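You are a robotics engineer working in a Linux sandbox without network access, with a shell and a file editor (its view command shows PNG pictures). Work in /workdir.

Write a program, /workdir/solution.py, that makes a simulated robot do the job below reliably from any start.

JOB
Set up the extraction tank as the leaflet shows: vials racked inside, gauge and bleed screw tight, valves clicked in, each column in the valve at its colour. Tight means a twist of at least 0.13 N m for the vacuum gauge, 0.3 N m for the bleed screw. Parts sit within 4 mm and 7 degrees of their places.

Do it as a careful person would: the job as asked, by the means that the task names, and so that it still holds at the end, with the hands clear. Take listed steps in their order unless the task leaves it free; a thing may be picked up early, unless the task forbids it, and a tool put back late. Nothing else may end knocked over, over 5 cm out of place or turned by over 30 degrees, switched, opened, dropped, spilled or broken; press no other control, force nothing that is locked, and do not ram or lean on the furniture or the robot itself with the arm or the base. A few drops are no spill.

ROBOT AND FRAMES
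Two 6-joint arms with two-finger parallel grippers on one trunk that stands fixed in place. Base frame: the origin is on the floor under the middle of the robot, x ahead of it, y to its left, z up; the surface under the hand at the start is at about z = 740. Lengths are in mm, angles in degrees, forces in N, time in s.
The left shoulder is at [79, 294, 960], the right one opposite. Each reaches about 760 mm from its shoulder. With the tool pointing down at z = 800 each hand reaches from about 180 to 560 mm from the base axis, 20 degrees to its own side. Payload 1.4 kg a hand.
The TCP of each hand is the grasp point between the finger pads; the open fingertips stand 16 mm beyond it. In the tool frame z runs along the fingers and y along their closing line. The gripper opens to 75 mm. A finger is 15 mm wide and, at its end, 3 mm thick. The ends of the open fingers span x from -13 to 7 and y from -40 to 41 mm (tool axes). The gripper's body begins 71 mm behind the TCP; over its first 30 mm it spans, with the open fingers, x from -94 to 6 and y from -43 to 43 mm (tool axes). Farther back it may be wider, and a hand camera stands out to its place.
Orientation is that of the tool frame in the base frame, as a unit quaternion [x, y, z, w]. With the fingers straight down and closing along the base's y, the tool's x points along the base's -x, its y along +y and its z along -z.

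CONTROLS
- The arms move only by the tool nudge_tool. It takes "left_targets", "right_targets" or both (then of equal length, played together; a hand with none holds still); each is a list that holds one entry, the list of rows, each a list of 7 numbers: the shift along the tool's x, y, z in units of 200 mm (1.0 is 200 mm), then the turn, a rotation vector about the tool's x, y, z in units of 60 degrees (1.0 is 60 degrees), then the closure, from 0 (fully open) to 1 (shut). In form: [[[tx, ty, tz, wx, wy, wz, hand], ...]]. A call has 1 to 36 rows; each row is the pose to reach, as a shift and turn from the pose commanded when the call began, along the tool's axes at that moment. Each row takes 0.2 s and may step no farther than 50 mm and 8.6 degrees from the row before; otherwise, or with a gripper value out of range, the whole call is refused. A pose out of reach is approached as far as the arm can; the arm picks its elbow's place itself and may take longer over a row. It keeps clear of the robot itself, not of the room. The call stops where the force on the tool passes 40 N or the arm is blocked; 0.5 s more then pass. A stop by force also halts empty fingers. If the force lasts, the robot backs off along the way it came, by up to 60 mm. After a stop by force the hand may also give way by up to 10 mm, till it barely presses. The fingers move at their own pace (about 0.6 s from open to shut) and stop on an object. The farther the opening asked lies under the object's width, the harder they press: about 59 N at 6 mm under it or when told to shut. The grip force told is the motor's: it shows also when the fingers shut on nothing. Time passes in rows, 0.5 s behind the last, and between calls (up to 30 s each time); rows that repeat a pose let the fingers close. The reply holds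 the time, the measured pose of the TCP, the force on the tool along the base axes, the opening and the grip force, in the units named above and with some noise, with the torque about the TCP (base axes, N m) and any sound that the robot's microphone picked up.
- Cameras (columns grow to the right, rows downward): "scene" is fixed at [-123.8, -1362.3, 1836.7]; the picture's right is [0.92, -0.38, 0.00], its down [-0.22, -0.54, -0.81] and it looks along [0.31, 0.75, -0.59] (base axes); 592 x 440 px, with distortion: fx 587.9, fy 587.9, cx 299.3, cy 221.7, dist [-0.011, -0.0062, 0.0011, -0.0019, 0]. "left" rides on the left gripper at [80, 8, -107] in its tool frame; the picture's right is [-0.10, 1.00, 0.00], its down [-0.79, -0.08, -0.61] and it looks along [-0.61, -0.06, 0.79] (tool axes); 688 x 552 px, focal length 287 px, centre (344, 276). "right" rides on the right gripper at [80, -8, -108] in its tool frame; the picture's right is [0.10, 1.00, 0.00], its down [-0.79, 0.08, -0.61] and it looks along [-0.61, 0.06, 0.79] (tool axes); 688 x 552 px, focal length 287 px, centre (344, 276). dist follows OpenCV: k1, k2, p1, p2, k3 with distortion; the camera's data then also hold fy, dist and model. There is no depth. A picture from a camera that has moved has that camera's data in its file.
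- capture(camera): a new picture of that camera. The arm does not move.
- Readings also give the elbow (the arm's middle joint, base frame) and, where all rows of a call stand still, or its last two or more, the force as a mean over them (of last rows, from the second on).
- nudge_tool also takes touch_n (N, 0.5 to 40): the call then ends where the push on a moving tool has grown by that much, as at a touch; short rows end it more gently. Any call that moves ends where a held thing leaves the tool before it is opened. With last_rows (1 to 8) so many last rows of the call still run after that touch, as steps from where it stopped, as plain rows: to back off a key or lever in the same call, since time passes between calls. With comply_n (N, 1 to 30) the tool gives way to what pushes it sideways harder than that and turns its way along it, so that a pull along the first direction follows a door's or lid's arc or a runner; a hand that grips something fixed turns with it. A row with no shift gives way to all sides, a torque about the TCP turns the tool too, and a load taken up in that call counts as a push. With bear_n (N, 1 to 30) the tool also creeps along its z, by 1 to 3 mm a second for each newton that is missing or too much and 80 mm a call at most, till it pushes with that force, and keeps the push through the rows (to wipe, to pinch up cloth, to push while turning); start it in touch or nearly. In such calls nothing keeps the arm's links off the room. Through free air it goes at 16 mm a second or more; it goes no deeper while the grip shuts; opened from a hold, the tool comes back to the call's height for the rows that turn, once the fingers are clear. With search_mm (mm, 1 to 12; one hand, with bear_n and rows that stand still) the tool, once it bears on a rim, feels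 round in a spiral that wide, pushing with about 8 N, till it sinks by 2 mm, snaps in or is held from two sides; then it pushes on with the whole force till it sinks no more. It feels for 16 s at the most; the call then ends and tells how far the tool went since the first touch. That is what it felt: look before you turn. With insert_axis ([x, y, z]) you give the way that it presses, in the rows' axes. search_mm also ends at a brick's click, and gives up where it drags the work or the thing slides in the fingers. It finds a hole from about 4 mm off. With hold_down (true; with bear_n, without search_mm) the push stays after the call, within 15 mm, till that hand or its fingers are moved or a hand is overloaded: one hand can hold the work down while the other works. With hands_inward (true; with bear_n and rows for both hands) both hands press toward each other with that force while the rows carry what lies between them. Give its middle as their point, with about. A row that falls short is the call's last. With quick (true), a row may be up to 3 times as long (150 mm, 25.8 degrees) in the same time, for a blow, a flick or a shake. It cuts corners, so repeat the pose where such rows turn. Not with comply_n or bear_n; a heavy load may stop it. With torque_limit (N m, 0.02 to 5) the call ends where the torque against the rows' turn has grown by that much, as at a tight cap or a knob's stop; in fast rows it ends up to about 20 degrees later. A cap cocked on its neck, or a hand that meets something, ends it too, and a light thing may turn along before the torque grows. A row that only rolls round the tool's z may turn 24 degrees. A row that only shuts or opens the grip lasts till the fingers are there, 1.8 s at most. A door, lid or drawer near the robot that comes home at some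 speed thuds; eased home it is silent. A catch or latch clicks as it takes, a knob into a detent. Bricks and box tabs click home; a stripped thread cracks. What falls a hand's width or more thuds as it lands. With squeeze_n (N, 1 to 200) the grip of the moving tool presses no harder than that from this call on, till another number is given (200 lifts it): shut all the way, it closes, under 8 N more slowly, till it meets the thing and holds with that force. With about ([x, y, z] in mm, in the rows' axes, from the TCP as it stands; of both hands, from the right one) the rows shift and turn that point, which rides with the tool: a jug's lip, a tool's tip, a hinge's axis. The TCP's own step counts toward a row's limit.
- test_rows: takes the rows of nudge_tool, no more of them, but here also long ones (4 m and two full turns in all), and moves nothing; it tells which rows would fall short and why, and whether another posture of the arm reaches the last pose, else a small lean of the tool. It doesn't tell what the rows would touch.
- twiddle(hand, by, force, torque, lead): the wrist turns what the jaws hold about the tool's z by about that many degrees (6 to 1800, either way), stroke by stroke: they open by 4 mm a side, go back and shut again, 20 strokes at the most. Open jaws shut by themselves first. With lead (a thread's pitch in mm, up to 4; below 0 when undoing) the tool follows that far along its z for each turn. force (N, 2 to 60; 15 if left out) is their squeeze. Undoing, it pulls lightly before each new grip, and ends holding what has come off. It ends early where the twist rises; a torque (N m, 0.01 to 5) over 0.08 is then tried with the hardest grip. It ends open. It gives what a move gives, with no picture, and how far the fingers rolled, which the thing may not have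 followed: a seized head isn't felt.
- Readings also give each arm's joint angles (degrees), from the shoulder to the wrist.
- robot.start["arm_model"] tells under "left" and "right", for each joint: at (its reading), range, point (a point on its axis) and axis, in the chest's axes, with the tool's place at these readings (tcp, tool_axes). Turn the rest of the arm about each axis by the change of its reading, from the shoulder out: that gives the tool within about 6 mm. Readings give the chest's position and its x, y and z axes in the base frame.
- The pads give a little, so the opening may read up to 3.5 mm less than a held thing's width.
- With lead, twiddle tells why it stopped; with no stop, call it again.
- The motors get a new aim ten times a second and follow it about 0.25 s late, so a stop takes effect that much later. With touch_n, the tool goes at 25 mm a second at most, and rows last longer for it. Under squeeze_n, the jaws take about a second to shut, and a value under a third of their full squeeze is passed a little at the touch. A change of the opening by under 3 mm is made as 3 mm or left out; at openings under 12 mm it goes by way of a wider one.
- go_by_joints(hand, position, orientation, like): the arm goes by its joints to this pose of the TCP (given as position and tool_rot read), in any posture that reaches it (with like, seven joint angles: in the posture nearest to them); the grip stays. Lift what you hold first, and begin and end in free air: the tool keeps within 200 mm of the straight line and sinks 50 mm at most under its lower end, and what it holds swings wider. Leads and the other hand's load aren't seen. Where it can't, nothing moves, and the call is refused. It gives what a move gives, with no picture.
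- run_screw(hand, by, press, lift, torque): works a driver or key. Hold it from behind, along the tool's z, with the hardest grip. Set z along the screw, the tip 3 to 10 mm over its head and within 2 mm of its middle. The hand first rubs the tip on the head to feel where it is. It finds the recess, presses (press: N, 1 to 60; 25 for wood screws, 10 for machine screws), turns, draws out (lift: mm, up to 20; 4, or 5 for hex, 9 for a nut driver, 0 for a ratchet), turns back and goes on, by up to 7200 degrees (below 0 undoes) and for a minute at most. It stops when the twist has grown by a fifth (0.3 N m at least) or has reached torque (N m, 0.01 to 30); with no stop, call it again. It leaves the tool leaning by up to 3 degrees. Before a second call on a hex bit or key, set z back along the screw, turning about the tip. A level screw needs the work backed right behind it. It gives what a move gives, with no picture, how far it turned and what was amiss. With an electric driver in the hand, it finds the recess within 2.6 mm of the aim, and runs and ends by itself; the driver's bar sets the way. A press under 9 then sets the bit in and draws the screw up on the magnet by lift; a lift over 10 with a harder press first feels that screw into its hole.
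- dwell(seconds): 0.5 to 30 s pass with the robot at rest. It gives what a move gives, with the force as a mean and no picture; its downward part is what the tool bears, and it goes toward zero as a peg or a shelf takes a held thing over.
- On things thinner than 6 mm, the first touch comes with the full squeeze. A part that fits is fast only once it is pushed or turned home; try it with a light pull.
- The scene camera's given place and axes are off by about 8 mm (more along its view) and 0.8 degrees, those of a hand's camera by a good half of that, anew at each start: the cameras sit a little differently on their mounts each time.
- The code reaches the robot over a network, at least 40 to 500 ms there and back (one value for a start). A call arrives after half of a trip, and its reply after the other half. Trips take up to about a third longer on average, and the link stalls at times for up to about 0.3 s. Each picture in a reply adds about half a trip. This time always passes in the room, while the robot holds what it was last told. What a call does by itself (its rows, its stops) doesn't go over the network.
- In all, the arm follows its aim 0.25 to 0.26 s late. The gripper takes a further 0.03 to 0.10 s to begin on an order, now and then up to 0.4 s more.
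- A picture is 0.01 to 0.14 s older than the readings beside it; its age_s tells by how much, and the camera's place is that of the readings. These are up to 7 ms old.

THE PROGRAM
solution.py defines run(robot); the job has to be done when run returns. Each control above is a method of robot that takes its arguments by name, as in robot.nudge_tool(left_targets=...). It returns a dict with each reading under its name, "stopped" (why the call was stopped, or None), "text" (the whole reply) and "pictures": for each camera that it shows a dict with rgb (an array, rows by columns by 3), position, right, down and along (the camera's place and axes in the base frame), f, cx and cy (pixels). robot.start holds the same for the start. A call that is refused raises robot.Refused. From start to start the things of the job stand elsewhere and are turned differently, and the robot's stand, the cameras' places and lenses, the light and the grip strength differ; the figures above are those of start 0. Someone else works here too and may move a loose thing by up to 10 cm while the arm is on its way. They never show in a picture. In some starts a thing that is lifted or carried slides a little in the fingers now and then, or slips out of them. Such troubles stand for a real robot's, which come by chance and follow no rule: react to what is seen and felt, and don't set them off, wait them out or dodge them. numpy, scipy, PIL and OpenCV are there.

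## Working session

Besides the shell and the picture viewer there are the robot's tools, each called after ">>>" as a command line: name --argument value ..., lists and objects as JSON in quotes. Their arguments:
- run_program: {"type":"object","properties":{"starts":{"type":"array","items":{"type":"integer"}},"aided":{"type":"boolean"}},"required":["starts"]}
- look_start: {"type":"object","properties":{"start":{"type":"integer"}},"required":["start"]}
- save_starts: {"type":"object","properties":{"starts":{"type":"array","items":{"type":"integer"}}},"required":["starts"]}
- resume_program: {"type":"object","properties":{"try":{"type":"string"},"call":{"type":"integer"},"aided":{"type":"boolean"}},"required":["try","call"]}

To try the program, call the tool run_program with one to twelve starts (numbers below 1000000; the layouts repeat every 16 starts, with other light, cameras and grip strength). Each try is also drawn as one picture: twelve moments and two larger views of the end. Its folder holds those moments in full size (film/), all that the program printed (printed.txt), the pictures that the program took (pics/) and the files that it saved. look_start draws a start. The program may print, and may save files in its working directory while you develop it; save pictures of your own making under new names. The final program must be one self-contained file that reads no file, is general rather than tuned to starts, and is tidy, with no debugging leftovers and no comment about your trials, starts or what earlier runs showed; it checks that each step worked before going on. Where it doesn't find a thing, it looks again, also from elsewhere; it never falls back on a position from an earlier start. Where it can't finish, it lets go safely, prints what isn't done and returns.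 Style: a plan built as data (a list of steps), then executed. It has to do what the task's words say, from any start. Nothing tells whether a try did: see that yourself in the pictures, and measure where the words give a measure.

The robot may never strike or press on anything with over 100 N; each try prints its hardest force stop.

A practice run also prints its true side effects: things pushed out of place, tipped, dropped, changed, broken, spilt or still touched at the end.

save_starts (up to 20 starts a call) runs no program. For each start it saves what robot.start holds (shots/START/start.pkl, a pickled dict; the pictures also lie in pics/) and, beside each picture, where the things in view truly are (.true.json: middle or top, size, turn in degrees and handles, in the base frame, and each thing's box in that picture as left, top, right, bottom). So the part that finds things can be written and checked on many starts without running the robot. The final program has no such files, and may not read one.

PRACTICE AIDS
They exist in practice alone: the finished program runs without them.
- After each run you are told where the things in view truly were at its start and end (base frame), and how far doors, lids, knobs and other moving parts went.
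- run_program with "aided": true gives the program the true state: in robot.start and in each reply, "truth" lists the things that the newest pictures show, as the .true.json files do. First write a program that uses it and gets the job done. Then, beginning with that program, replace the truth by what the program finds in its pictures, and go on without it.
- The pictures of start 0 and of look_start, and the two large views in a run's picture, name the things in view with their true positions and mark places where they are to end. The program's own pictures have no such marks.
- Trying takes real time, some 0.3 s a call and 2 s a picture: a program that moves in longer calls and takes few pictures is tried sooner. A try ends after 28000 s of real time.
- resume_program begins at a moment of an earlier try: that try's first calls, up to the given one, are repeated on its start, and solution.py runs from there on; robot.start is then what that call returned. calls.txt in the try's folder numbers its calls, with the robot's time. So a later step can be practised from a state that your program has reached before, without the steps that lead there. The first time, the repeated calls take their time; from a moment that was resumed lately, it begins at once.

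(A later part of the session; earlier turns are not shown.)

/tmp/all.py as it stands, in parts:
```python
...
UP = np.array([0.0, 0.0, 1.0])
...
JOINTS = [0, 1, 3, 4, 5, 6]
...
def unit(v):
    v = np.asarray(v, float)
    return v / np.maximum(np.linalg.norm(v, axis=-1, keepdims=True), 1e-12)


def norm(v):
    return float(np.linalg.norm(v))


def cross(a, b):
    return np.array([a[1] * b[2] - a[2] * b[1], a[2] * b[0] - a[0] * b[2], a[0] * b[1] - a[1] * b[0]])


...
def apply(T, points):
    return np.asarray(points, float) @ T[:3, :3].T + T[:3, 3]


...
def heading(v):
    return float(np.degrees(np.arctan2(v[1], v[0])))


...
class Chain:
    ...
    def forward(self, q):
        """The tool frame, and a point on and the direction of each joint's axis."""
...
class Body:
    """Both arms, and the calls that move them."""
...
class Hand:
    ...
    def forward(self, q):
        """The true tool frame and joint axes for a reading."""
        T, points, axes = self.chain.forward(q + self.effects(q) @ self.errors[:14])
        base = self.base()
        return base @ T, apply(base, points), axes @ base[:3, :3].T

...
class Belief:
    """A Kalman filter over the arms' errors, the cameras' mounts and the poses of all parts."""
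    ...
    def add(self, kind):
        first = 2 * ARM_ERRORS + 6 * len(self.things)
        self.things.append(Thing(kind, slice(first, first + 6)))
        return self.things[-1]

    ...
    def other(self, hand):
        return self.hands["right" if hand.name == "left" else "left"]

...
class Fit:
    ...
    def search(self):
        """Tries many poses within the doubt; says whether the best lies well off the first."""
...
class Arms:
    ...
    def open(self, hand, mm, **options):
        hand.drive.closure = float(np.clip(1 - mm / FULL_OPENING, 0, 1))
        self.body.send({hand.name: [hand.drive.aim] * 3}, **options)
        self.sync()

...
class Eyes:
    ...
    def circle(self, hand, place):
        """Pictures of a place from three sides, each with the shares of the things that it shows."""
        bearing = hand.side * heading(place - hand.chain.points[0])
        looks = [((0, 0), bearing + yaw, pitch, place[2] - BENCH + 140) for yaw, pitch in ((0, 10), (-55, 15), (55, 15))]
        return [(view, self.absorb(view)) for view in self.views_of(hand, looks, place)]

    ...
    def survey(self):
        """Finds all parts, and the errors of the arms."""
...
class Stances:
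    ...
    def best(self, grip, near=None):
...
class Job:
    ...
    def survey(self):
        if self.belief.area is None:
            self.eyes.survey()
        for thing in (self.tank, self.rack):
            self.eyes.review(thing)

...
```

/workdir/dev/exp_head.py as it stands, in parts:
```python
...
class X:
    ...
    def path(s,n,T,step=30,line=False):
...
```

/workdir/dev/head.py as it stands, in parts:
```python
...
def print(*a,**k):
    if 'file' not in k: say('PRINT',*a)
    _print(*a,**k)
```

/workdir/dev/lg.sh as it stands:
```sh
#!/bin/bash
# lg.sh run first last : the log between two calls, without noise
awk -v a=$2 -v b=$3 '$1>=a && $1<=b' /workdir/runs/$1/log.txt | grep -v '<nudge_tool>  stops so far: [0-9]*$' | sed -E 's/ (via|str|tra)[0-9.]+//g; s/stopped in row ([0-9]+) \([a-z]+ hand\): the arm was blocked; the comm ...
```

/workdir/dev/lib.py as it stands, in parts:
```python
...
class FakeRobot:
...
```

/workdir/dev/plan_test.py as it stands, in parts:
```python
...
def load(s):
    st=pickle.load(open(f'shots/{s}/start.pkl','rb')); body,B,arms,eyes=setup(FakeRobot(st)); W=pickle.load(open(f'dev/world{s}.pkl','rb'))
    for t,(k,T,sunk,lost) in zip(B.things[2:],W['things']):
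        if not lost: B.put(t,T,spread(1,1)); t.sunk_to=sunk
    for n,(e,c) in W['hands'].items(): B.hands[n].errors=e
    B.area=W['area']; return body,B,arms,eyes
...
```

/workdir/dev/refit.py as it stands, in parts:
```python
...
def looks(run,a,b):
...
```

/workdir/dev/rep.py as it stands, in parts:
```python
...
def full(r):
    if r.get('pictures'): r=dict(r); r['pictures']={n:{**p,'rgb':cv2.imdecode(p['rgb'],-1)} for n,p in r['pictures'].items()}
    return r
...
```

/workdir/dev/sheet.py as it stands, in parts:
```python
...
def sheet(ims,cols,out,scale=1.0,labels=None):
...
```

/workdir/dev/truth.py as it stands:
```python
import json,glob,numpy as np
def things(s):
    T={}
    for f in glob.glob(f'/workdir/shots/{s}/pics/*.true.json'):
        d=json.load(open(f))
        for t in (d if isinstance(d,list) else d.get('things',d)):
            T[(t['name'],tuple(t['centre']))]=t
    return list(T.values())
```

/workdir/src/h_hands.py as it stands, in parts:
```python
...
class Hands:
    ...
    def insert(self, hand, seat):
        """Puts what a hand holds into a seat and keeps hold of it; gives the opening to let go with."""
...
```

```bash
cd /workdir; dev/lg.sh 012_start9 266 560 150 | grep -v "grasp\|straddle" | cut -c1-135 | awk '!seen[$0]++' | head -130
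```

```text
266 look r
266 drawn [469.4 -34.9 741.6] -> [403.7 -44. 741.7] goal [400. -44.9 740. ] yaw -90.0
266 STEP vial 1 in the rack
266 plan vial [317.3 -221.1 777.8] axis [0. 0. 1.] right a15 w15 [0.8 0. 63.9] cost 1.2 1.5s
269 look r
274 look r shift [-0.1 1. -0.8] 1.0deg
276 look r shift [-0.1 0. -0.5] 0.4deg
276 carry (405 27 913 y75 p15) open 16.3 [-4.1 4.2 84.6] lean 1.1
279 lower [-0.4 -0.4 50.9] -> [-0.2 0.4 36.8] F [0.2 0.4 1. ]
281 lower [-0.4 0.5 11.2] -> [-0.9 0.5 -0.8] F [-1.9 -3.3 0.1]
281 entered [-0.5 -0.9 -0.8] lean 0.2 
285 look r val0.32
285 put vial [0.2 1.1 0.4] lean 1.1
285 STEP vial 2 in the rack
285 plan vial [365.8 -222.4 777.7] axis [-0. -0. 1.] right a15 w15 [0.8 0. 63.9] cost 1.2 1.3s
287 look r
292 look r shift [-0.3 1.3 -0.8] 1.3deg
294 look r val0.49 shift [0.2 -0. -1.5] 0.7deg
294 carry (401 -9 915 y45 p14) open 16.3 [1. 0.5 87.6] lean 0.8
297 lower [-0.3 0.9 50.4] -> [-0.9 -0.4 37.9] F [0.1 0.3 3.3]
299 lower [-1. 0.6 31.9] -> [-2.3 -0.4 -0. ] F [0.4 0.4 5.7]
299 entered [0.4 -2.3 -0. ] lean 0.4 
303 look r 
303 put vial [-1.1 -0.5 -0.1] lean 1.5
303 STEP vial 3 in the rack
303 plan vial [414.2 -223.6 777.9] axis [-0. -0. 1.] right a15 w15 [0.8 0. 63.9] cost 1.3 1.2s
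305 look r
310 look r shift [-0.2 -0.4 -1. ] 0.7deg
312 look r val0.51 shift [0.1 -0.1 -0.7] 0.4deg
312 carry (403 -41 912 y30 p14) open 16.3 [-1.1 2.2 85.1] lean 0.6
316 lower [-0.7 0.6 50.1] -> [-1.4 -0.4 36.5] F [0.4 -0.4 1. ]
318 lower [-0.8 -1.6 9.1] -> [-0.4 -2.1 -0. ] F [0.8 0. 3.4]
318 entered [2.1 -0.4 -0. ] lean 0.1 
322 look r val0.52
322 put vial [0. 0.3 0.1] lean 0.9
322 STEP vial 4 in the rack
322 plan vial [462. -224.7 777.5] axis [0. 0. 1.] right a15 w15 [0.8 0. 63.9] cost 1.3 1.2s
324 look r
329 look r shift [-0. -0.3 -0.5] 0.7deg
331 look r val0.47 shift [0.2 -0.1 -1.2] 0.5deg
331 carry (402 -76 917 y45 p15) open 16.3 [-1.3 2. 88.5] lean 1.3
334 lower [0.5 -0.5 49.9] -> [0.7 -1.5 36.2] F [-0.1 0.2 1.8]
336 lower [0.6 -0.7 30.4] -> [-0.1 -1.4 0.2] F [-0.5 -0.9 3.4]
336 entered [1.4 -0.1 0.2] lean 0.2 
340 look r 
340 put vial [-1.1 -1.1 0.5] lean 2.3
340 STEP vial 5 in the rack
340 plan vial [510.1 -225.6 777. ] axis [0. 0. 1.] right a15 w15 [0.8 0. 63.9] cost 1.3 1.2s
342 look r
347 look r scr0.60 shift [-0.4 -0.1 -1.2] 0.7deg
349 look r shift [0.2 -0. -0.8] 0.3deg
349 carry (398 -112 905 y30 p13) open 16.3 [1. -4.1 81.6] lean 0.5
352 lower [0.2 0.2 49.8] -> [-0. -0.2 36.5] F [-1.3 -1.6 -0.4]
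354 lower [0.3 -0.1 9.8] -> [0.5 0. 0.7] F [-0.3 -0.9 4.2]
354 entered [-0. 0.5 0.7] lean 0.3 
358 look r
358 put vial [-1.4 -1. 0.8] lean 2.0
358 STEP checking the vials
364 relocate vial
371 stays vial [402.7 24.3 792.1] -> [402.8 24.3 792.1] axis [0. 0.1 1. ] rack
371 relocate vial
377 stays vial [402.8 24.3 792.1] -> [402.9 24.4 792. ] axis [0. 0.1 1. ] rack
377 plan vial [402.9 24.4 792. ] axis [0. 0.1 1. ] left a15 w15 [0.8 0. 63.9] cost 1.7 2.2s
379 look l 
384 look l shift [-0.2 0.6 -1.1] 1.2deg
386 look l shift [0.2 0.1 -0.5] 0.2deg
386 carry (403 27 913 y-60 p14) open 16.3 [-0.1 3.4 85.2] lean 1.2
391 lower [-0.3 0.4 50.4] -> [-0.6 0.4 36.7] F [-1.2 1.8 1.2]
393 lower [0.1 1. 11.6] -> [0.4 0.8 0.4] F [0.8 -0.9 2. ]
393 entered [-0.8 0.4 0.3] lean 0.5 
397 look l rac0.57
397 put vial [0. 1.1 1.3] lean 1.6
404 relocate vial
411 stays vial [403.3 24. 792.3] -> [402.9 23.9 792.2] axis [-0. 0.1 1. ] rack
411 relocate vial
418 stays vial [403.2 -108.8 792.3] -> [403. -108.9 792.5] axis [-0. -0.1 1. ] rack
418 relocate vial
424 stays vial [402.7 -74.8 792.5] -> [402.7 -74.9 792.4] axis [0. -0. 1.] rack
424 relocate vial
430 stays vial [403. -108.8 792.5] -> [403. -108.9 792.5] axis [-0. -0.1 1. ] rack
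430 plan vial [403. -108.9 792.5] axis [-0. -0.1 1. ] right a0 w15 [2. 0. 63.5] cost 1.6 1.7s
432 look r val0.50
437 look r shift [0.2 -0.2 0.3] 0.3deg
439 look r shift [0.7 0. -0.6] 0.3deg
439 carry (403 -109 916 y75 p0) open 16.3 [-1.5 0.7 87.1] lean 0.8
443 lower [-0.1 0.5 49.1] -> [-0.5 1. 45.8] F [3.6 1.4 10.3]
444 push 5 [-1.5 0.6 45.2] F [1.1 0.3 9. ] lean 0.1
445 NOT ENTERED [-0. -1.6 46. ] lean 0.1 
447 look r val0.38 shift [-1.8 0.1 0.2] 1.5deg
449 lower [0.9 0.5 51.7] -> [1.4 0.7 45. ] F [1.1 2.2 8.2]
450 push 5 [0. 0.8 44. ] F [-1.3 -0.5 5.4] lean 0.2
451 NOT ENTERED [-0.3 0.1 44.7] lean 0.5 
453 look r val0.38 shift [-0.3 0. -0.9] 0.9deg
455 look l shift [1.9 0. -0.2] 2.2deg
456 side look [0.1 1.2 59.4] -> [0.3 0. 64.2] lean 1.5
458 lower [0.6 -0. 51.4] -> [0.5 -0.4 47. ] F [0.1 0.9 10. ]
459 push 5 [-0. -0.4 47. ] F [0.8 1.2 9. ] lean 0.7
460 NOT ENTERED [0.9 -0.6 47.5] lean 0.7 
462 look r val0.43 shift [0.4 -0.1 -0. ] 0.1deg
465 lower [1.3 2.2 51.5] -> [0.6 2.5 32.7] F [0.4 1.4 0.7]
467 lower [-0.2 1.8 6.8] -> [-0.8 1.5 2.3] F [-2.5 -1.2 2.4]
468 push 5 [-1.1 2.3 1.6] F [-0.1 -1.8 4.9] lean 0.4
469 entered [-2. -1.2 2. ] lean 0.4 
473 look r val0.38
473 NOT PUT vial [-2.5 -7. 3.3] lean 5.1
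473 relocate vial
479 stays vial [399. -112. 796.1] -> [398.4 -110.4 794.1] axis [0.1 -0. 1. ] rack
479 plan vial [398.4 -110.4 794.1] axis [0.1 -0. 1. ] right a0 w15 [2. 0. 63.5] cost 1.5 1.7s
481 look r 
486 look r val0.48 shift [-1.9 0.2 -0. ] 1.6deg
488 look r val0.52 shift [0.3 -0.1 -1. ] 0.3deg
488 carry (402 -111 914 y0 p-2) open 16.0 [-0. -0.3 86.9] lean 0.7
492 lower [0.8 -0.5 52.2] -> [-0.4 -0.9 35.6] F [-1.9 -0.4 0.8]
494 lower [-1.7 -0.2 9.6] -> [-1.5 0.4 3.3] F [0.2 0.8 4.8]
495 push 5 [-2. 0.2 1.8] F [0.9 0.2 7.1] lean 0.3
496 entered [-0.6 -1.9 2. ] lean 0.4 
500 look r 
500 NOT PUT vial [-6.7 -0.3 3.8] lean 5.5
500 relocate vial
506 stays vial [401.5 -108.4 797.2] -> [402.4 -108.4 793.3] axis [0. -0.1 1. ] rack
506 plan vial [402.4 -108.4 793.3] axis [0. -0.1 1. ] right a0 w15 [2. 0. 63.5] cost 1.5 1.6s
508 look r 
513 look r val0.50 shift [0.3 -0.5 -2. ] 1.0deg
515 look r val0.49 shift [0.8 -0. -1.5] 0.1deg
515 carry (405 -111 915 y-0 p-1) open 16.0 [0.1 0.7 88.2] lean 0.5
518 lower [-0.4 -0.8 50.9] -> [-1.2 -0.8 35.5] F [-0.6 0.2 1.3]
520 lower [-2. -0.2 9.4] -> [-2.5 -0.2 2.8] F [1.4 0.2 6.3]
521 push 5 [-2.6 -0.3 2. ] F [-0.4 -1.2 7.5] lean 0.2
522 entered [0. -2.4 2.7] lean 0.3 
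526 look r 
```

```bash
cd /workdir; ls runs/012_start9 runs/012_start9/film; sed -n 330,501p src/c_sight.py
```

```text
runs/012_start9:
calls.pkl
calls.txt
film
film.png
log.txt
looks.pkl
pics
printed.txt
solution.py
states.pkl
survey.pkl

runs/012_start9/film:
00_0s.png
01_77s.png
02_171s.png
03_273s.png
04_538s.png
05_828s.png
06_1134s.png
07_1398s.png
08_1906s.png
09_2363s.png
10_3099s.png
11_3300s.png
        near = np.abs(colours / grey - 1).max(1) < width
        grey = np.median(colours[near], axis=0) if near.any() else grey
    return grey


def within_reach(places):
    return (places[:, 0] > 130) & (places[:, 0] < 780) & (np.abs(places[:, 1]) < 720)


def cast(scene, eye, rays):
    """Distance, colour and place in the scene (a list of shapes with frames) of what each ray hits."""
    reach, colour, owner = np.full(len(rays), np.inf), np.ones((len(rays), 3)), np.full(len(rays), -1)
    for k, (shape, T) in enumerate(scene):
        to = apply(T, shape.centre) - eye
        near = np.flatnonzero(to @ to - np.maximum(rays @ to, 0) ** 2 < shape.radius ** 2)
        if len(near):
            t, tone, normal = shape.cast(apply(inverse(T), eye), rays[near] @ T[:3, :3])
            first = t < reach[near]
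            near = near[first]
            reach[near], owner[near] = t[first], k
            colour[near] = tone[first] * (0.67 + 0.33 * normal[first] @ T[2, :3])[:, None]
    return reach, colour, owner


class Fit:
    """Fits the edges of a thing to a picture, starting from a pose with a given doubt."""

    def __init__(self, view, thing, T, doubt, others):
        self.view, self.thing, self.others = view, thing, others
        self.camera = view.hand.camera
        self.eye = self.camera.pose()
        self.T, self.moved = T, np.zeros(6)
        self.support = self.amount = 0.0
        self.doubt = doubt + spread(0.3, 0.1)
        if self.outline() and (not self.search() or self.outline()):
            self.refine()
        self.relative = inverse(self.eye) @ self.T

    def outline(self):
        """Chooses the edge points that show, each with the step of colour expected across it."""
        view, shape, eye = self.view, self.thing.shape, self.eye[:3, 3]
        scale = norm(apply(self.T, shape.centre) - eye) / view.focal
        points, directions = shape.edges(apply(inverse(self.T), eye), scale * (5 if self.thing.big else 2.2))
        points, directions = apply(self.T, points), directions @ self.T[:3, :3].T
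        pixels, local = view.project(self.eye, points)
        along = view.project(self.eye, points + directions)[0] - pixels
        keep = view.inside(pixels) & (local[:, 2] > 30) & (np.linalg.norm(along, axis=1) * scale > 0.25)
        points, pixels, across = points[keep], pixels[keep], unit(along[keep])[:, ::-1] * [1, -1]
        if len(points) < 8:
            return False
        offsets = np.array([0, -1.4, 1.4])[:, None, None]
        scene = [(shape, self.T)] + self.others
        reach, colour, owner = (a.reshape(3, len(points), -1) for a in
                                cast(scene, eye, view.rays(self.eye, (pixels + offsets * across).reshape(-1, 2))))
        depth = np.linalg.norm(points - eye, axis=1)
        wide = cast(self.others, eye, view.rays(self.eye, (pixels + 2.5 * offsets[1:] * across).reshape(-1, 2)))[0]
        self.expect(colour[1], colour[2])
        keep = (reach[0, :, 0] > depth - 0.8) & (wide.reshape(2, -1).min(0) > depth - 6) & (self.size > 1.5)
        keep &= (owner[1:, :, 0] == 0).any(0) & ((points[:, 2] > self.thing.sunk_to) | self.thing.big)
        self.points, self.across = apply(inverse(self.T), points[keep]), across[keep]
        self.expect(colour[1, keep], colour[2, keep])
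        return keep.sum() >= 8

    def expect(self, before, after):
        """Sets the steps of colour in a measure that makes little of light and shade on either side."""
        sides = np.stack([before, after], 2)
        self.whiten = np.linalg.inv(np.linalg.cholesky(0.065 ** 2 * np.eye(3) + 0.1 ** 2 * sides @ sides.transpose(0, 2, 1)))
        step = np.einsum("nij,nj->ni", self.whiten, after - before)
        self.contrast, self.size = unit(step), np.linalg.norm(step, axis=1)
        self.worth, self.brighter = np.minimum(self.size / 4, 1), np.sign((after - before).sum(1))

    def profiles(self, offsets):
        """How sharply the colour steps as expected, at offsets across each edge; and the edges' leverage."""
        points = apply(self.T, self.points)
        pixels, local = self.view.project(self.eye, points)
        lever = np.c_[self.across, -(self.across * local[:, :2]).sum(1) / local[:, 2]] * self.view.focal / local[:, 2:]
        lever = lever @ self.eye[:3, :3].T
        lever = np.c_[lever, np.cross(points - apply(self.T, self.thing.shape.centre), lever)]
        if offsets is None:
            return lever
        places = pixels[:, None] + offsets[:, None] * self.across[:, None]
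        half = 0.8 * self.across[:, None]
        steps = (sample(self.view.image, places + half) - sample(self.view.image, places - half)) @ self.whiten.transpose(0, 2, 1)
        along = np.einsum("ntc,nc->nt", steps, self.contrast)
        stray = np.sqrt(np.maximum((steps ** 2).sum(2) - along ** 2, 0))
        return np.maximum(along - 0.4 * stray, 0) * self.view.inside(places, 1), lever

    def shift(self, twist):
        self.T = twisted(self.T, twist, apply(self.T, self.thing.shape.centre))
        self.moved += twist

    def search(self):
        """Tries many poses within the doubt; says whether the best lies well off the first."""
        root = np.linalg.cholesky(self.doubt + 1e-12 * np.eye(6))
        width = np.percentile(np.linalg.norm(self.profiles(None) @ root, axis=1), 90)
        if width < 0.7:
            return False
        span = min(3 * width + 2, 60)
        step = 0.5 if span < 12 else 1.0
        offsets = np.arange(-span, span, step)
        strength, lever = self.profiles(offsets)
        strength = (strength / (strength + 0.12 * self.size[:, None])).astype(np.float32)
        strength *= self.worth[:, None] * 60 / self.worth.sum()
        some = slice(None, None, len(lever) // 300 + 1)
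        strength, lever = strength[some] * some.step, lever[some] @ root
        random = np.random.default_rng(0)
        best, scatter = np.zeros((1, 6)), 1.2
        while True:
            blur = max(0.25 * scatter * width, 0.5)
            smooth = cv2.GaussianBlur(strength, (2 * int(3 * blur / step) + 1, 1), blur / step) * max(1.0, blur / 1.2)
            tries = np.vstack([best, best[random.integers(len(best), size=700)] + scatter * random.normal(size=(700, 6))])
            at = np.clip((tries @ lever.T + span) / step + 0.5, 0, len(offsets) - 1).astype(int)
            score = smooth[np.arange(len(lever)), at].sum(1) - 0.25 * (tries ** 2).sum(1)
            best = tries[np.argsort(-score)[:12]]
            if scatter * width < 0.8:
                break
            scatter *= 0.6
        self.shift(root @ best[0])
        return np.abs(lever @ best[0]).max() > 2

    def refine(self):
        offsets = np.arange(-3, 3.01, 0.5)
        prior = np.linalg.inv(self.doubt)
        for window in (1.6, 1.2, 1.0, 0.8):
            strength, lever = self.profiles(offsets)
            rows = np.arange(len(strength))
            peak = np.clip((strength * np.exp(-0.5 * (offsets / (1.5 * window)) ** 2)).argmax(1), 2, len(offsets) - 3)
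            for _ in range(2):
                peak = np.clip(peak + np.sign(strength[rows, peak + 1] - strength[rows, peak - 1]).astype(int)
                               * (np.maximum(strength[rows, peak + 1], strength[rows, peak - 1]) > strength[rows, peak]),
                               1, len(offsets) - 2)
            before, top, after = (strength[rows, peak + k] for k in (-1, 0, 1))
            error = offsets[peak] + 0.25 * (after - before) / np.maximum(2 * top - before - after, 1e-6)
            sure = np.clip((top - 0.12) / (0.14 * self.size), 0, 1) * (top >= np.maximum(before, after))
            error = np.clip(error, -3, 3)
            weights = sure * self.worth / (1 + (error / window) ** 2) ** 2 / 0.6 ** 2
            # Blur lets bright parts swell into dark ones; that shared shift is left out of the fit.
            swell = self.brighter * weights / np.sqrt(weights.sum() + 1 / 0.25 ** 2)
            self.weight = lever.T @ (weights[:, None] * lever) - np.outer(swell @ lever, swell @ lever)
            self.pull = lever.T @ (weights * error) - (swell @ lever) * (swell @ error)
            step = np.linalg.solve(self.weight + prior, self.pull - prior @ self.moved)
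            self.shift(step)
            self.pull -= self.weight @ step
        self.errors, self.sure = error - lever @ step, sure
        worth = self.worth ** 2
        self.amount = worth.sum()
        self.support = float((worth * sure * (np.abs(self.errors) < 1.2)).sum() / worth.sum())

    def information(self):
        """The fit as a quadratic in the thing's twist, no sharper than the shapes are true."""
        R = np.kron(np.eye(2), self.camera.pose()[:3, :3] @ self.eye[:3, :3].T)
        soften = np.linalg.inv(np.eye(6) + self.weight @ spread(0.2, 10 / self.thing.shape.radius))
        return R @ soften @ self.weight @ R.T, R @ soften @ self.pull


class FingerFit(Fit):
    """Fits the outline of a hand's own open fingers, which tells how its camera is mounted."""

    def outline(self):
        hand, points, across = self.thing, [], []
        for sign in (-1, 1):
            outer = np.c_[FINGER[:, 1], sign * (hand.opening / 2 + FINGER[:, 3]), FINGER[:, 0]]
            inner = np.c_[FINGER[:, 2], np.full(len(FINGER), sign * hand.opening / 2), FINGER[:, 0]]
            for line, outward in ((outer[1:-1], sign), (inner[1:-2], -sign)):
                for a, b in zip(line, line[1:]):
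                    points.append(spaced(a, b, 1.5))
                    ends = self.view.project(self.eye, apply(self.T, [a, b, a + [0, outward, 0]]))[0]
                    normal = unit(ends[1] - ends[0])[::-1] * [1, -1]
                    across.append(np.tile(normal * np.sign(normal @ (ends[2] - ends[0])), (len(points[-1]), 1)))
        self.points, self.across = np.vstack(points), np.vstack(across)
        self.expect(np.full((len(self.points), 3), 0.4), np.ones((len(self.points), 3)))
        return True
```

```bash
cd /workdir; dev/lg.sh 012_start9 1130 2000 150 | grep -v "look [rl]" | grep -v "grasp\|straddle\|lower\|push 5\|swing" | cut -c1-120 | awk '!seen[$0]++' | head -110
```

```text
1135 <nudge_tool> stopped in row 4 (right hand): the torque grew by the amount asked; the commanded pose is now the meas
1140 relocate screw
1146 stays screw [405.2 -154.7 870. ] -> [403.7 -154.8 867.8] axis [0. -0. 1.] lid
1146 tightened screw [0. -0.2 -1.9] lean 0.4
1146 STEP valve 1 clicked in
1146 plan valve [269.3 166.6 746. ] axis [0.2 1. -0. ] left a55 w14 [-2.5 0. 29.7] cost 7.6 17.0s
1160 carry (398 23 902 y-0 p54) open 12.9 [0.5 5.6 23.4] lean 1.8
1163 side look [5.4 -0.4 23.4] -> [6.6 0.1 22.7] lean 1.4
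1169 entered [-0.1 -1.5 7. ] lean 0.9 
1173 put valve [0. 1.6 6.5] lean 3.1
1173 upright valve left a15 [0. 0. 25.5]
1181 push 12 [-1.5 1.3 2.3] F [1.3 -0.2 11.7] lean 0.8
1182 <nudge_tool> heard: snap
1182 push 18 [-1.7 1.5 -3.3] F [2. -1. 18.5] lean 1.3
1187 STEP valve 2 clicked in
1187 plan valve [354.9 125.2 746.1] axis [-0.7 -0.7 -0. ] left a55 w14 [-2.5 0. 29.7] cost 7.3 4.2s
1196 carry (393 -4 901 y-15 p55) open 12.9 [-1.1 0.4 22.8] lean 0.5
1199 side look [0.2 1.2 22.8] -> [0.3 1.9 21.7] lean 0.4
1205 entered [-0.1 -0.3 7. ] lean 0.6 
1209 put valve [0.4 1.4 6.6] lean 1.6
1209 upright valve right a15 [0. 0. 25.5]
1216 push 12 [-1.6 -0.4 2.7] F [0.2 0.5 12.5] lean 0.6
1217 <nudge_tool> heard: snap
1217 push 18 [-2. -0.7 -2.6] F [0. 0.6 19.3] lean 1.1
1222 STEP valve 3 clicked in
1222 plan valve [435.3 283.8 745.7] axis [1. -0.2 -0. ] left a90 w32 [-4.9 0.8 16.1] cost 14.3 STOP [607. 173.2 747.2] N
1233 carry (596 166 785 y-45 p30) open 31.6 [-26.9 3.3 -4.1] lean 0.6
1239 put valve [0.8 -3.4 1.7] lean 1.9
1239 plan valve [591.7 163.4 746.6] axis [-0.7 -0.7 0. ] left a-45 w14 [4.6 0. 27.3] cost 10.1 5.6s
1256 carry (397 -48 900 y-150 p-45) open 12.9 [1.4 0.9 21.7] lean 1.8
1256 side look [0.8 -1.4 21.7] -> [0.8 -1.4 21.7] lean 1.8
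1263 NOT ENTERED [0.7 -0.6 8.2] lean 0.3 
1270 entered [0.4 -0.6 7.4] lean 0.3 
1274 put valve [1.1 -0.7 7.3] lean 1.3
1274 upright valve right a15 [0. 0. 25.5]
1282 push 12 [-1.7 -1.1 3.1] F [-0.8 0.1 12.5] lean 0.3
1283 <nudge_tool> heard: snap
1283 push 18 [-2.6 -1.8 -2.6] F [0.6 0.7 17.2] lean 0.5
1288 STEP valve 4 clicked in
1288 plan valve [442.6 132.8 746.1] axis [-0.8 -0.6 0. ] left a-105 w14 [3.8 0. 22.4] cost 17.8 STOP [283.7 37.8 747.2] 
1298 carry (281 65 780 y-89 p-19) open 13.3 [-23.3 1.8 2.4] lean 0.6
1304 put valve [0.1 0.3 0.8] lean 2.8
1304 plan valve [283.3 54.6 746.3] axis [-0. 1. -0.] left a-45 w14 [4.6 0. 27.3] cost 10.3 1.6s
1315 carry (398 -81 902 y-165 p-45) open 12.9 [2. 2. 22.6] lean 1.7
1315 side look [2. -1.9 22.6] -> [2. -1.9 22.6] lean 1.7
1321 NOT ENTERED [0.5 -1.7 8.3] lean 0.8 
1331 NOT ENTERED [0.5 -1.1 8.2] lean 0.5 
1333 side look [-2.1 -1. 19.3] -> [-2.1 -1. 19.3] lean 1.0
1338 NOT ENTERED [1. -1.1 8.9] lean 1.0 
1346 NOT ENTERED [0.8 -1.1 8.9] lean 0.4 
1352 NOT ENTERED [1.9 5.4 11.5] lean 1.9 
1354 side look [5.5 -0.1 22.1] -> [5.5 -0.1 22.1] lean 1.9
1361 NOT ENTERED [0.9 -1. 9.5] lean 1.0 
1368 NOT ENTERED [0.7 0.9 11. ] lean 1.1 
1377 NOT ENTERED [0.8 -1. 8.9] lean 1.9 
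1387 NOT ENTERED [0.5 -1.2 8.8] lean 1.5 
1389 PRINT Trying again, since the valve doesn't go into the lid.
1393 carry (282 -35 778 y-90 p39) open 12.9 [-22.4 0.3 3.9] lean 0.4
1399 plan valve [285.2 -53.5 747.6] axis [-0. 1. 0.] right a55 w14 [-2.5 0. 29.7] cost 7.4 1.9s
1411 carry (390 -83 899 y30 p55) open 12.9 [1.1 -2.2 20.6] lean 0.4
1414 side look [-2.6 -1.1 20.5] -> [-4.3 -0.9 19.2] lean 1.4
1419 entered [-0.4 1.1 6.8] lean 1.0 
1423 put valve [-0.7 1.3 6.8] lean 2.4
1423 upright valve right a15 [0. 0. 25.5]
1429 push 12 [-1.9 -0.4 2.8] F [1.2 0.6 12.9] lean 0.4
1430 <nudge_tool> heard: snap
1430 push 18 [-2.1 -0.8 -2.4] F [1.5 0.7 18.3] lean 0.5
1435 STEP valve 5 clicked in
1435 plan valve [484.1 199.6 745.5] axis [-0.9 0.3 -0.1] left a-60 w14 [4.9 0. 26. ] cost 13.4 15.9s
1438 relocate valve
1444 stays valve [484.1 199.6 745.4] -> [484. 199.1 745.7] axis [-1. 0.3 -0. ] None
1453 carry (397 -116 898 y-165 p-58) open 12.9 [2.9 2.6 21.4] lean 1.5
1453 side look [2.5 -2.9 21.4] -> [2.5 -2.9 21.4] lean 1.5
1460 NOT ENTERED [0.2 -0.1 8.3] lean 1.5 
1467 NOT ENTERED [0.2 0.1 8. ] lean 0.7 
1469 side look [-0.5 -0.8 22.7] -> [-0.5 -0.8 22.7] lean 0.3
1474 NOT ENTERED [0. 0.1 8.5] lean 0.3 
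1481 NOT ENTERED [0.2 -0.3 8.1] lean 2.4 
1489 NOT ENTERED [0.2 -0.2 8.5] lean 0.7 
1491 side look [-0.2 -1.1 19.3] -> [-0.2 -1.1 19.3] lean 0.1
1496 NOT ENTERED [0.1 -0.2 8. ] lean 1.3 
1506 NOT ENTERED [0.1 -0.2 7.9] lean 0.5 
1515 NOT ENTERED [0.4 -0.4 8.2] lean 0.6 
1522 NOT ENTERED [-0.1 4.1 9.9] lean 0.8 
1524 PRINT Trying again, since the valve doesn't go into the lid.
1528 carry (278 -36 777 y-90 p29) open 12.9 [-20.5 4.9 4.5] lean 0.5
1534 plan valve [277.8 -56.7 747.1] axis [0.1 1. -0. ] left a-45 w14 [4.6 0. 27.3] cost 6.7 1.7s
1545 carry (396 -115 901 y-165 p-46) open 12.9 [2.5 0.9 23.5] lean 1.3
1545 side look [0.9 -2.5 23.6] -> [0.9 -2.5 23.6] lean 1.3
1552 NOT ENTERED [-1.3 3.8 6.9] lean 7.7 
1562 NOT ENTERED [-3.5 7.7 10. ] lean 14.9 
1564 side look [2.7 0. 21.4] -> [2.7 0. 21.4] lean 3.7
1569 NOT ENTERED [-4. 7.5 10.3] lean 11.4 
1576 NOT ENTERED [-0.5 4.7 13.3] lean 11.9 
1585 NOT ENTERED [-4.4 7.8 8.1] lean 10.8 
1587 side look [4.4 2.9 18.3] -> [4.4 2.9 18.3] lean 3.1
1593 NOT ENTERED [-0.5 6.9 10.7] lean 9.5 
1603 NOT ENTERED [-1.3 0.3 11.8] lean 0.8 
1611 NOT ENTERED [2.6 0. 12.9] lean 1.0 
1619 NOT ENTERED [-0.5 6.4 11.4] lean 2.1 
1621 PRINT Trying again, since the valve doesn't go into the lid.
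1625 <nudge_tool> BLOCKED r27 the left forearm leant on something, up to 23 N | BLOCKED r27
1626 <nudge_tool> stopped in row 9 (left hand): the arm was blocked (forearm on something outside); the commanded pose i
1627 <nudge_tool> BLOCKED r6 the left forearm leant on something, up to 26 N | hardest press of base, trunk or arm so fa
1627 PRINT Letting go, since the left arm was stopped on its way.
1627 ABANDON valve
1628 <nudge_tool> the left forearm leant on something, up to 38 N | hardest press of base, trunk or arm so far: 45 N
1629 <nudge_tool> the left forearm leant on something, up to 37 N | hardest press of base, trunk or arm so far: 45 N
1630 <nudge_tool> the left forearm leant on something, up to 37 N | hardest press of base, trunk or arm so far: 45 N
1631 <nudge_tool> the left forearm leant on something, up to 36 N | hardest press of base, trunk or arm so far: 45 N
```

```bash
cd /workdir; export OPENBLAS_NUM_THREADS=1; grep -h "leant" runs/01[012]_start*/log.txt | wc -l; cat > dev/leant.py <<'E'
"""leant.py runs: where the arm was when it leant on something"""
from rep import *
import glob,re
np.set_printoptions(precision=0,suppress=True,linewidth=200)
for run in sys.argv[1:]:
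    start,calls=pickle.load(open(f'runs/{run}/calls.pkl','rb')); body=Body(FakeRobot(start)); B=Belief(body,start['pictures']); L=pickle.load(open(f'runs/{run}/looks.pkl','rb'))
    S=pickle.load(open(f'runs/{run}/survey.pkl','rb')); last=-9
    for n,h in B.hands.items(): h.errors=S['hands'][n][0]
    for i,c in enumerate(calls):
        if isinstance(c[2],str) or 'text' not in c[2]: continue
        m=re.search(r'the (left|right) (\w+)( \w+)? leant on ([^,]*), up to (\d+)',c[2]['text'])
        if m and i>last+3:
            last=i; h=B.hands[m[1]]; q=np.radians(np.array(c[2][m[1]+'_joint angles'])[JOINTS]); T,J,_=h.forward(q)
            l=[l for l in L if l['call']<=i][-1]; tank=[P for k,P,_ in l['things'] if k=='tank'][0]
            print(run,i+1,m[1],m[2],m[4],m[5],'N tcp',T[:3,3],'y%.0f p%.0f'%(heading(T[:3,1])-90,np.degrees(np.arctan2(T[:3,2]@cross(T[:3,1],UP),-T[2,2]))),'q',np.degrees(q),'elbow',J[2],'knee',J[3],'wrist',apply(T,h.chain.wrist),'tank',tank[:2,3],'area',S['area'].ravel(),'stop' if c[2]['stopped'] else '')
E
python dev/leant.py 012_start14 012_start9 012_start2 012_start1 011_start0 011_start1 011_start13 011_start2 011_start3 011_start4 2>&1 | tail -30
```

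```text
22
012_start14 628 left forearm something 5 N tcp [382.  44. 757.] y-136 p-15 q [ 51.  47.  94.  38. 104. -90.] elbow [ 197.  135. 1138.] knee [322. -17. 981.] wrist [322. -15. 907.] tank [ 418. -176.] area [ 316. -494.  709.  181.] 
012_start14 802 right forearm something 15 N tcp [ 297. -209.  791.] y89 p-36 q [ 42.  44. 108.  57. 112. -43.] elbow [ 207. -165. 1150.] knee [334. -51. 965.] wrist [308. -76. 900.] tank [ 418. -177.] area [ 316. -494.  709.  181.] stop
012_start14 819 right forearm something 6 N tcp [ 325. -193.  758.] y-269 p-34 q [ 42.  49. 104.  49. 115. -45.] elbow [ 221. -153. 1131.] knee [341. -44. 939.] wrist [320. -64. 871.] tank [ 418. -177.] area [ 316. -494.  709.  181.] 
012_start9 1625 left forearm something 23 N tcp [282. 254. 828.] y-88 p-50 q [ 41.  42. 113.  64. 121. -37.] elbow [ 208.  169. 1155.] knee [329.  68. 958.] wrist [293.  99. 902.] tank [404. -44.] area [ 262. -357.  651.  349.] stop
012_start9 1629 left forearm something 37 N tcp [295. 243. 828.] y-91 p-51 q [ 42.  44. 109.  66. 123. -39.] elbow [ 211.  161. 1147.] knee [333.  54. 955.] wrist [298.  86. 899.] tank [404. -44.] area [ 262. -357.  651.  349.] 
Traceback (most recent call last):
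  File "/workdir/dev/leant.py", line 7, in <module>
    S=pickle.load(open(f'runs/{run}/survey.pkl','rb')); last=-9
                  ~~~~^^^^^^^^^^^^^^^^^^^^^^^^^^^^^^^
FileNotFoundError: [Errno 2] No such file or directory: 'runs/011_start0/survey.pkl'
```

```bash
cd /workdir; export OPENBLAS_NUM_THREADS=1; cat > /tmp/wr.py <<'E'
import sys; sys.path.insert(0,'dev')
from rep import *
np.set_printoptions(precision=1,suppress=True,linewidth=200)
out=[]; best=[]
for run in ['012_start14','012_start9','012_start2']:
    start,calls=pickle.load(open(f'runs/{run}/calls.pkl','rb')); body=Body(FakeRobot(start)); B=Belief(body,start['pictures']); L=pickle.load(open(f'runs/{run}/looks.pkl','rb'))
    S=pickle.load(open(f'runs/{run}/survey.pkl','rb'))
    for n,h in B.hands.items(): h.errors=S['hands'][n][0]; h.camera.local=S['hands'][n][1]
    last=None
    for i,c in enumerate(calls):
        if c[0]=='nudge_tool' and not isinstance(c[2],str): last=c[2]
        if c[0]=='capture' and last:
            n=c[1]['camera']; h=B.hands[n]; o=B.other(h); q=lambda h:np.radians(np.array(last[h.name+'_joint angles'])[JOINTS])
            eye=h.forward(q(h))[0]@h.camera.local; T,J,A=o.forward(q(o)); w=apply(T,o.chain.wrist); l=(w-eye[:3,3])@eye[:3,:3]
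            if l[2]>50:
                px=287*l[:2]/l[2]
                if abs(px[0])<290 and abs(px[1])<230 and (abs(px[0])>190 or px[1]<-60): best.append((l[2]/np.sqrt(1-(A[4]@unit(w-eye[:3,3]))**2),run,i,eye,T,J,A,w,c[2],n))
best.sort(key=lambda b:b[0]); seen=set()
for d,run,i,eye,T,J,A,w,r,n in best:
    key=tuple((w//40).astype(int))
    if key in seen: continue
    seen.add(key); im=np.ascontiguousarray(full(r)['pictures'][n]['rgb'][...,::-1]); im=np.clip((im/255.)**.6*255,0,255).astype(np.uint8)
    pr=lambda p:tuple((np.array([343.5,275.5])+287*((p-eye[:3,3])@eye[:3,:3])[:2]/((p-eye[:3,3])@eye[:3,2])).astype(int))
    for k in range(-4,6): cv2.circle(im,pr(w+20*k*A[4]),2,(0,0,255) if k>0 else (255,255,0),-1)
    for p in (J[2],J[3],w): cv2.circle(im,pr(p),4,(0,255,0),1)
    cv2.line(im,pr(J[2]),pr(J[3]),(0,255,0))
    print(run,i,d,'axis5',A[4],'w',w); out.append(np.ascontiguousarray(im[::-1,::-1]))
    if len(out)==4: break
sheet(out,2,'v/a.png')
c=B.hands['left'].chain; print(c.points,c.axes,c.home_wrist,np.degrees(c.at))
E
python /tmp/wr.py
```

```text
012_start14 1348 313.25109735137005 axis5 [-1.  -0.1  0.1] w [ 446.3 -269.3 1091.8]
012_start14 1423 344.52960969293986 axis5 [-1.   0.1  0.1] w [ 442.5 -328.8 1072. ]
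012_start14 1280 578.110609745642 axis5 [0.8 0.6 0.2] w [ 273.   451.1 1167. ]
[[  60.   300.   919.1]
 [  80.   300.   960. ]
 [  47.3  300.  1222. ]
 [ 299.6  299.9 1223. ]
 [ 341.2  300.  1150.2]
 [ 302.7  300.4 1113.8]] [[ 0.  0. -1.]
 [ 0.  1.  0.]
 [ 0.  1.  0.]
 [ 0.  1.  0.]
 [ 1. -0.  0.]
 [-0. -0.  1.]] [ 301.7  300.  1149.1] [  0.   -7.1 110.6  74.8  90.7  -0.1]
```

View /workdir/v/a.png

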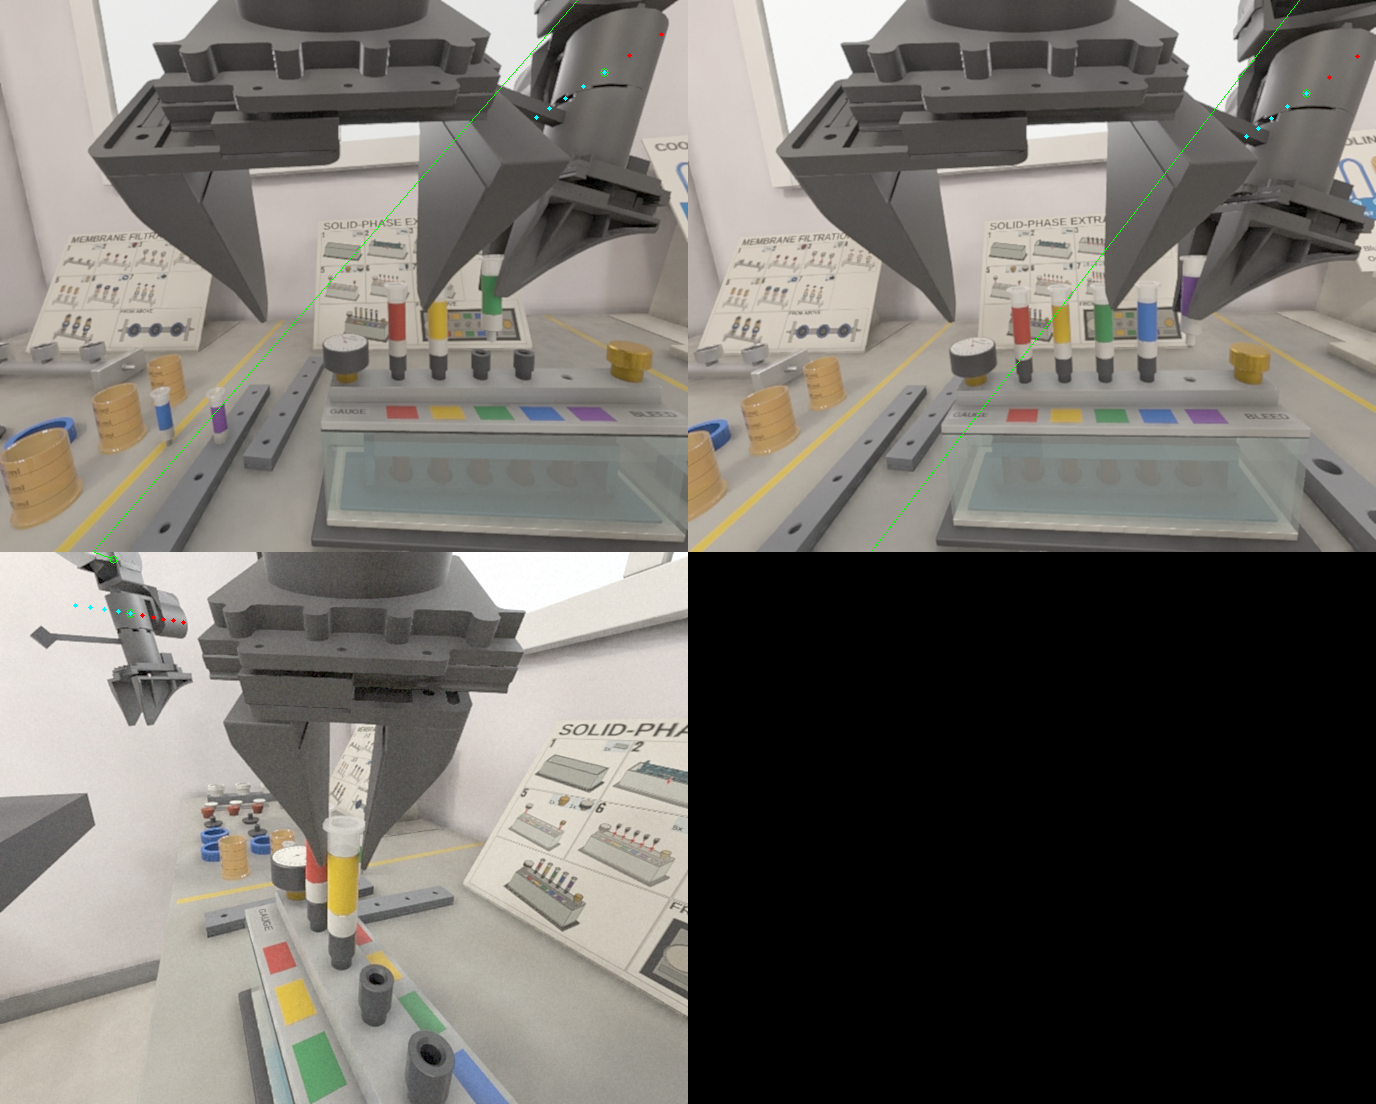

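```bash
cd /workdir; export OPENBLAS_NUM_THREADS=1
dev/lg.sh 012_start9 26 78 150 | grep "rack\|rac0" | cut -c1-120; cat dev/dry.py; python - <<'E'
import pickle,numpy as np,glob
np.set_printoptions(precision=2,suppress=True,linewidth=190)
for run in sorted(glob.glob('runs/012_*')):
    L=pickle.load(open(run+'/looks.pkl','rb')); o={}
    for l in L:
        for k,T,s in l['things']:
            if s is not None and k in('rack','lid','tank') and np.linalg.norm(T[:3,3]-l['eye'][:3,3])<240: o.setdefault(k+('_in' if T[2,3]>750 else ''),[]).append(s)
    print(run,{k:np.percentile(v,[0,10,50,90]) for k,v in o.items()})
E
```

```text
26 plan rack [307.1 -54.5 774.8] axis [0. 0. 1.] right a0 w28 [0. 0. 48.] cost 0.3 0.1s
34 look r rac0.82 shift [0.8 0.3 -0.2] 0.9deg
41 put rack [-1.8 2. 0.2] lean 0.3
55 look r rac0.57
74 STEP the rack in the tank
74 plan rack [289.9 -56.4 773.9] axis [0. 0. 1.] right a12 w28 [0. 0. 48.] cost 7.0 0.2s
77 look r rac0.52
"""dry run of the plan on a saved world: ideal arms, no pictures. args: S or S:seed (a loose thing is moved now and then)"""
import sys,pickle,glob,os
src=''.join(open(f).read() for f in sorted(glob.glob('/workdir/src/*.py')))
open('/tmp/all.py','w').write(src); os.chdir('/tmp'); exec(compile(src,'/tmp/all.py','exec'))
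WIDTH=[0]
def follow(self,paths,wrenches=None,slop=0,**o):
    for n,p in paths.items():
        d=self.drives[n]; d.q=d.aim=d.motors=np.array(p[-1]); d.opening=WIDTH[0] if d.closure>=1 else 75*(1-d.closure)
        d.torque=np.array([0,0,.2+(TURNS.pop() if 'torque_limit' in o and TURNS else 'torque_limit' in o)])
        assert d.q.shape==(6,)
    return True
TURNS=[]
Body.follow=follow
Body.send=lambda s,aims,**o:follow(s,aims)
Body.take=lambda s,r:r
Eyes.look=lambda s,h,*a,**k:{}
Eyes.snap=lambda s,h:None
Eyes.absorb=lambda s,v,*a,**k:{t:1 for t in s.belief.known()}
_g=Hands.shut
def shut(s,h,t,g,*a,**k): WIDTH[0]=g.width; return _g(s,h,t,g,*a,**k)
Hands.shut=shut
_p=Hands.press
def press(s,h,pushes): _p(s,h,pushes); s.body.snaps+=len(pushes)>1
Hands.press=press
_d=Hands.draw
def draw(s,*a,**k): WIDTH[0]=7; return _d(s,*a,**k)
Hands.draw=draw
_t=Hands.screw_down
def screw_down(s,t,seat,tq): TURNS[:]=[0,0]; h=_t(s,t,seat,tq); t.local=seat.frame; return h
Hands.screw_down=screw_down
_f=Hands.feels_bench
def feels(s,h,x,y):
    rise=Arms.rise; Arms.rise=lambda *a:(rise(*a),OK.append(1)); OK=[]
    try: _f(s,h,x,y)
    finally: Arms.rise=rise
    return bool(OK) and x>EDGE[0]
Hands.feels_bench=feels; EDGE=[0]
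def scatter(B,t,rnd,far=100):
    "someone moves a loose thing"
    T=t.pose(); others=[o for o in B.known() if o is not t]
    for _ in range(200):
        a=rnd.uniform(0,6.3); d=rnd.uniform(40,far)*np.array([np.cos(a),np.sin(a),0]); N=turned(T,t.middle(),rnd.uniform(-1,1)*(15 if t.big else 180)); N=shifted(N,d)
        if t.sunk_to>BENCH+5 and not t.big: return
        c=apply(N,t.shape.cloud)
        if c[:,0].min()>EDGE[0]+10 and c[:,0].max()<720 and all(o.shape.distance(apply(inverse(o.pose()),c)).min()>6 for o in others): t.local=N; say('SCATTER',t.kind,t.middle()); return
def survey(self):
    B=self.belief; W=pickle.load(open(f'/workdir/dev/world{S}.pkl','rb'))
    for t,(k,T,sunk,lost) in zip(B.things[2:],W['things']):
        if not lost: B.put(t,T,spread(1,1)); t.sunk_to=sunk
    for n,(e,c) in W['hands'].items(): B.hands[n].errors=e
    EDGE[0]=self.parts['tank'][0].local[0,3]-335
    if SEED:
        rnd=np.random.default_rng(SEED*100+S)
        for t in B.known():
            if t.kind in('valve','gauge','screw',*COLOURS) and rnd.random()<.5: scatter(B,t,rnd)
        for h in B.hands.values(): h.errors[:6]=np.radians(rnd.normal(size=6)*[.7,.7,.7,2.2,1.3,1.8])
    B.area=self.extent()
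Eyes.survey=survey
exec(compile(open('/workdir/dev/head.py').read(),'/workdir/dev/head.py','exec'))
class Fake:
    Refused=KeyError
    def __init__(s,st): s.start=st
    def __getattr__(s,n): return lambda **k:dict(text='',stopped=None)
for A in sys.argv[1:]:
    S,SEED=map(int,(A+':0').split(':')[:2])
    LOG=open(f'/tmp/dry{A}.txt','w'); _print('==',A,flush=True); execute(Fake(pickle.load(open(f'/workdir/shots/{S}/start.pkl','rb'))),PLAN)
runs/012_start1 {'rack': array([0.57, 0.57, 0.87, 0.98]), 'rack_in': array([0.55, 0.58, 0.79, 0.99]), 'lid': array([0.75, 0.83, 0.97, 1.  ]), 'lid_in': array([0.95, 0.95, 0.96, 0.97]), 'tank': array([0.65, 0.69, 0.83, 0.88])}
runs/012_start14 {'rack': array([0.54, 0.55, 0.73, 0.95]), 'lid': array([0.83, 0.91, 0.97, 1.  ]), 'rack_in': array([0.19, 0.24, 0.35, 0.75]), 'lid_in': array([0.5 , 0.69, 0.78, 0.94]), 'tank': array([0.29, 0.33, 0.59, 0.79])}
runs/012_start2 {'lid': array([0.66, 0.67, 0.92, 0.98]), 'rack_in': array([0.34, 0.41, 0.72, 1.1 ]), 'lid_in': array([0.66, 0.78, 0.89, 0.98]), 'tank': array([0.26, 0.38, 0.81, 0.89])}
runs/012_start9 {'rack': array([0.37, 0.52, 0.61, 0.71]), 'rack_in': array([0.2 , 0.41, 0.67, 0.83]), 'lid': array([0.78, 0.82, 0.88, 0.98]), 'lid_in': array([0.44, 0.75, 0.84, 0.98]), 'tank': array([0.43, 0.57, 0.75, 0.85])}
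```

```bash
cd /workdir; export OPENBLAS_NUM_THREADS=1; python dev/show.py 012_start9 77,84,160,215 1.0
```

```text
(no output)
```

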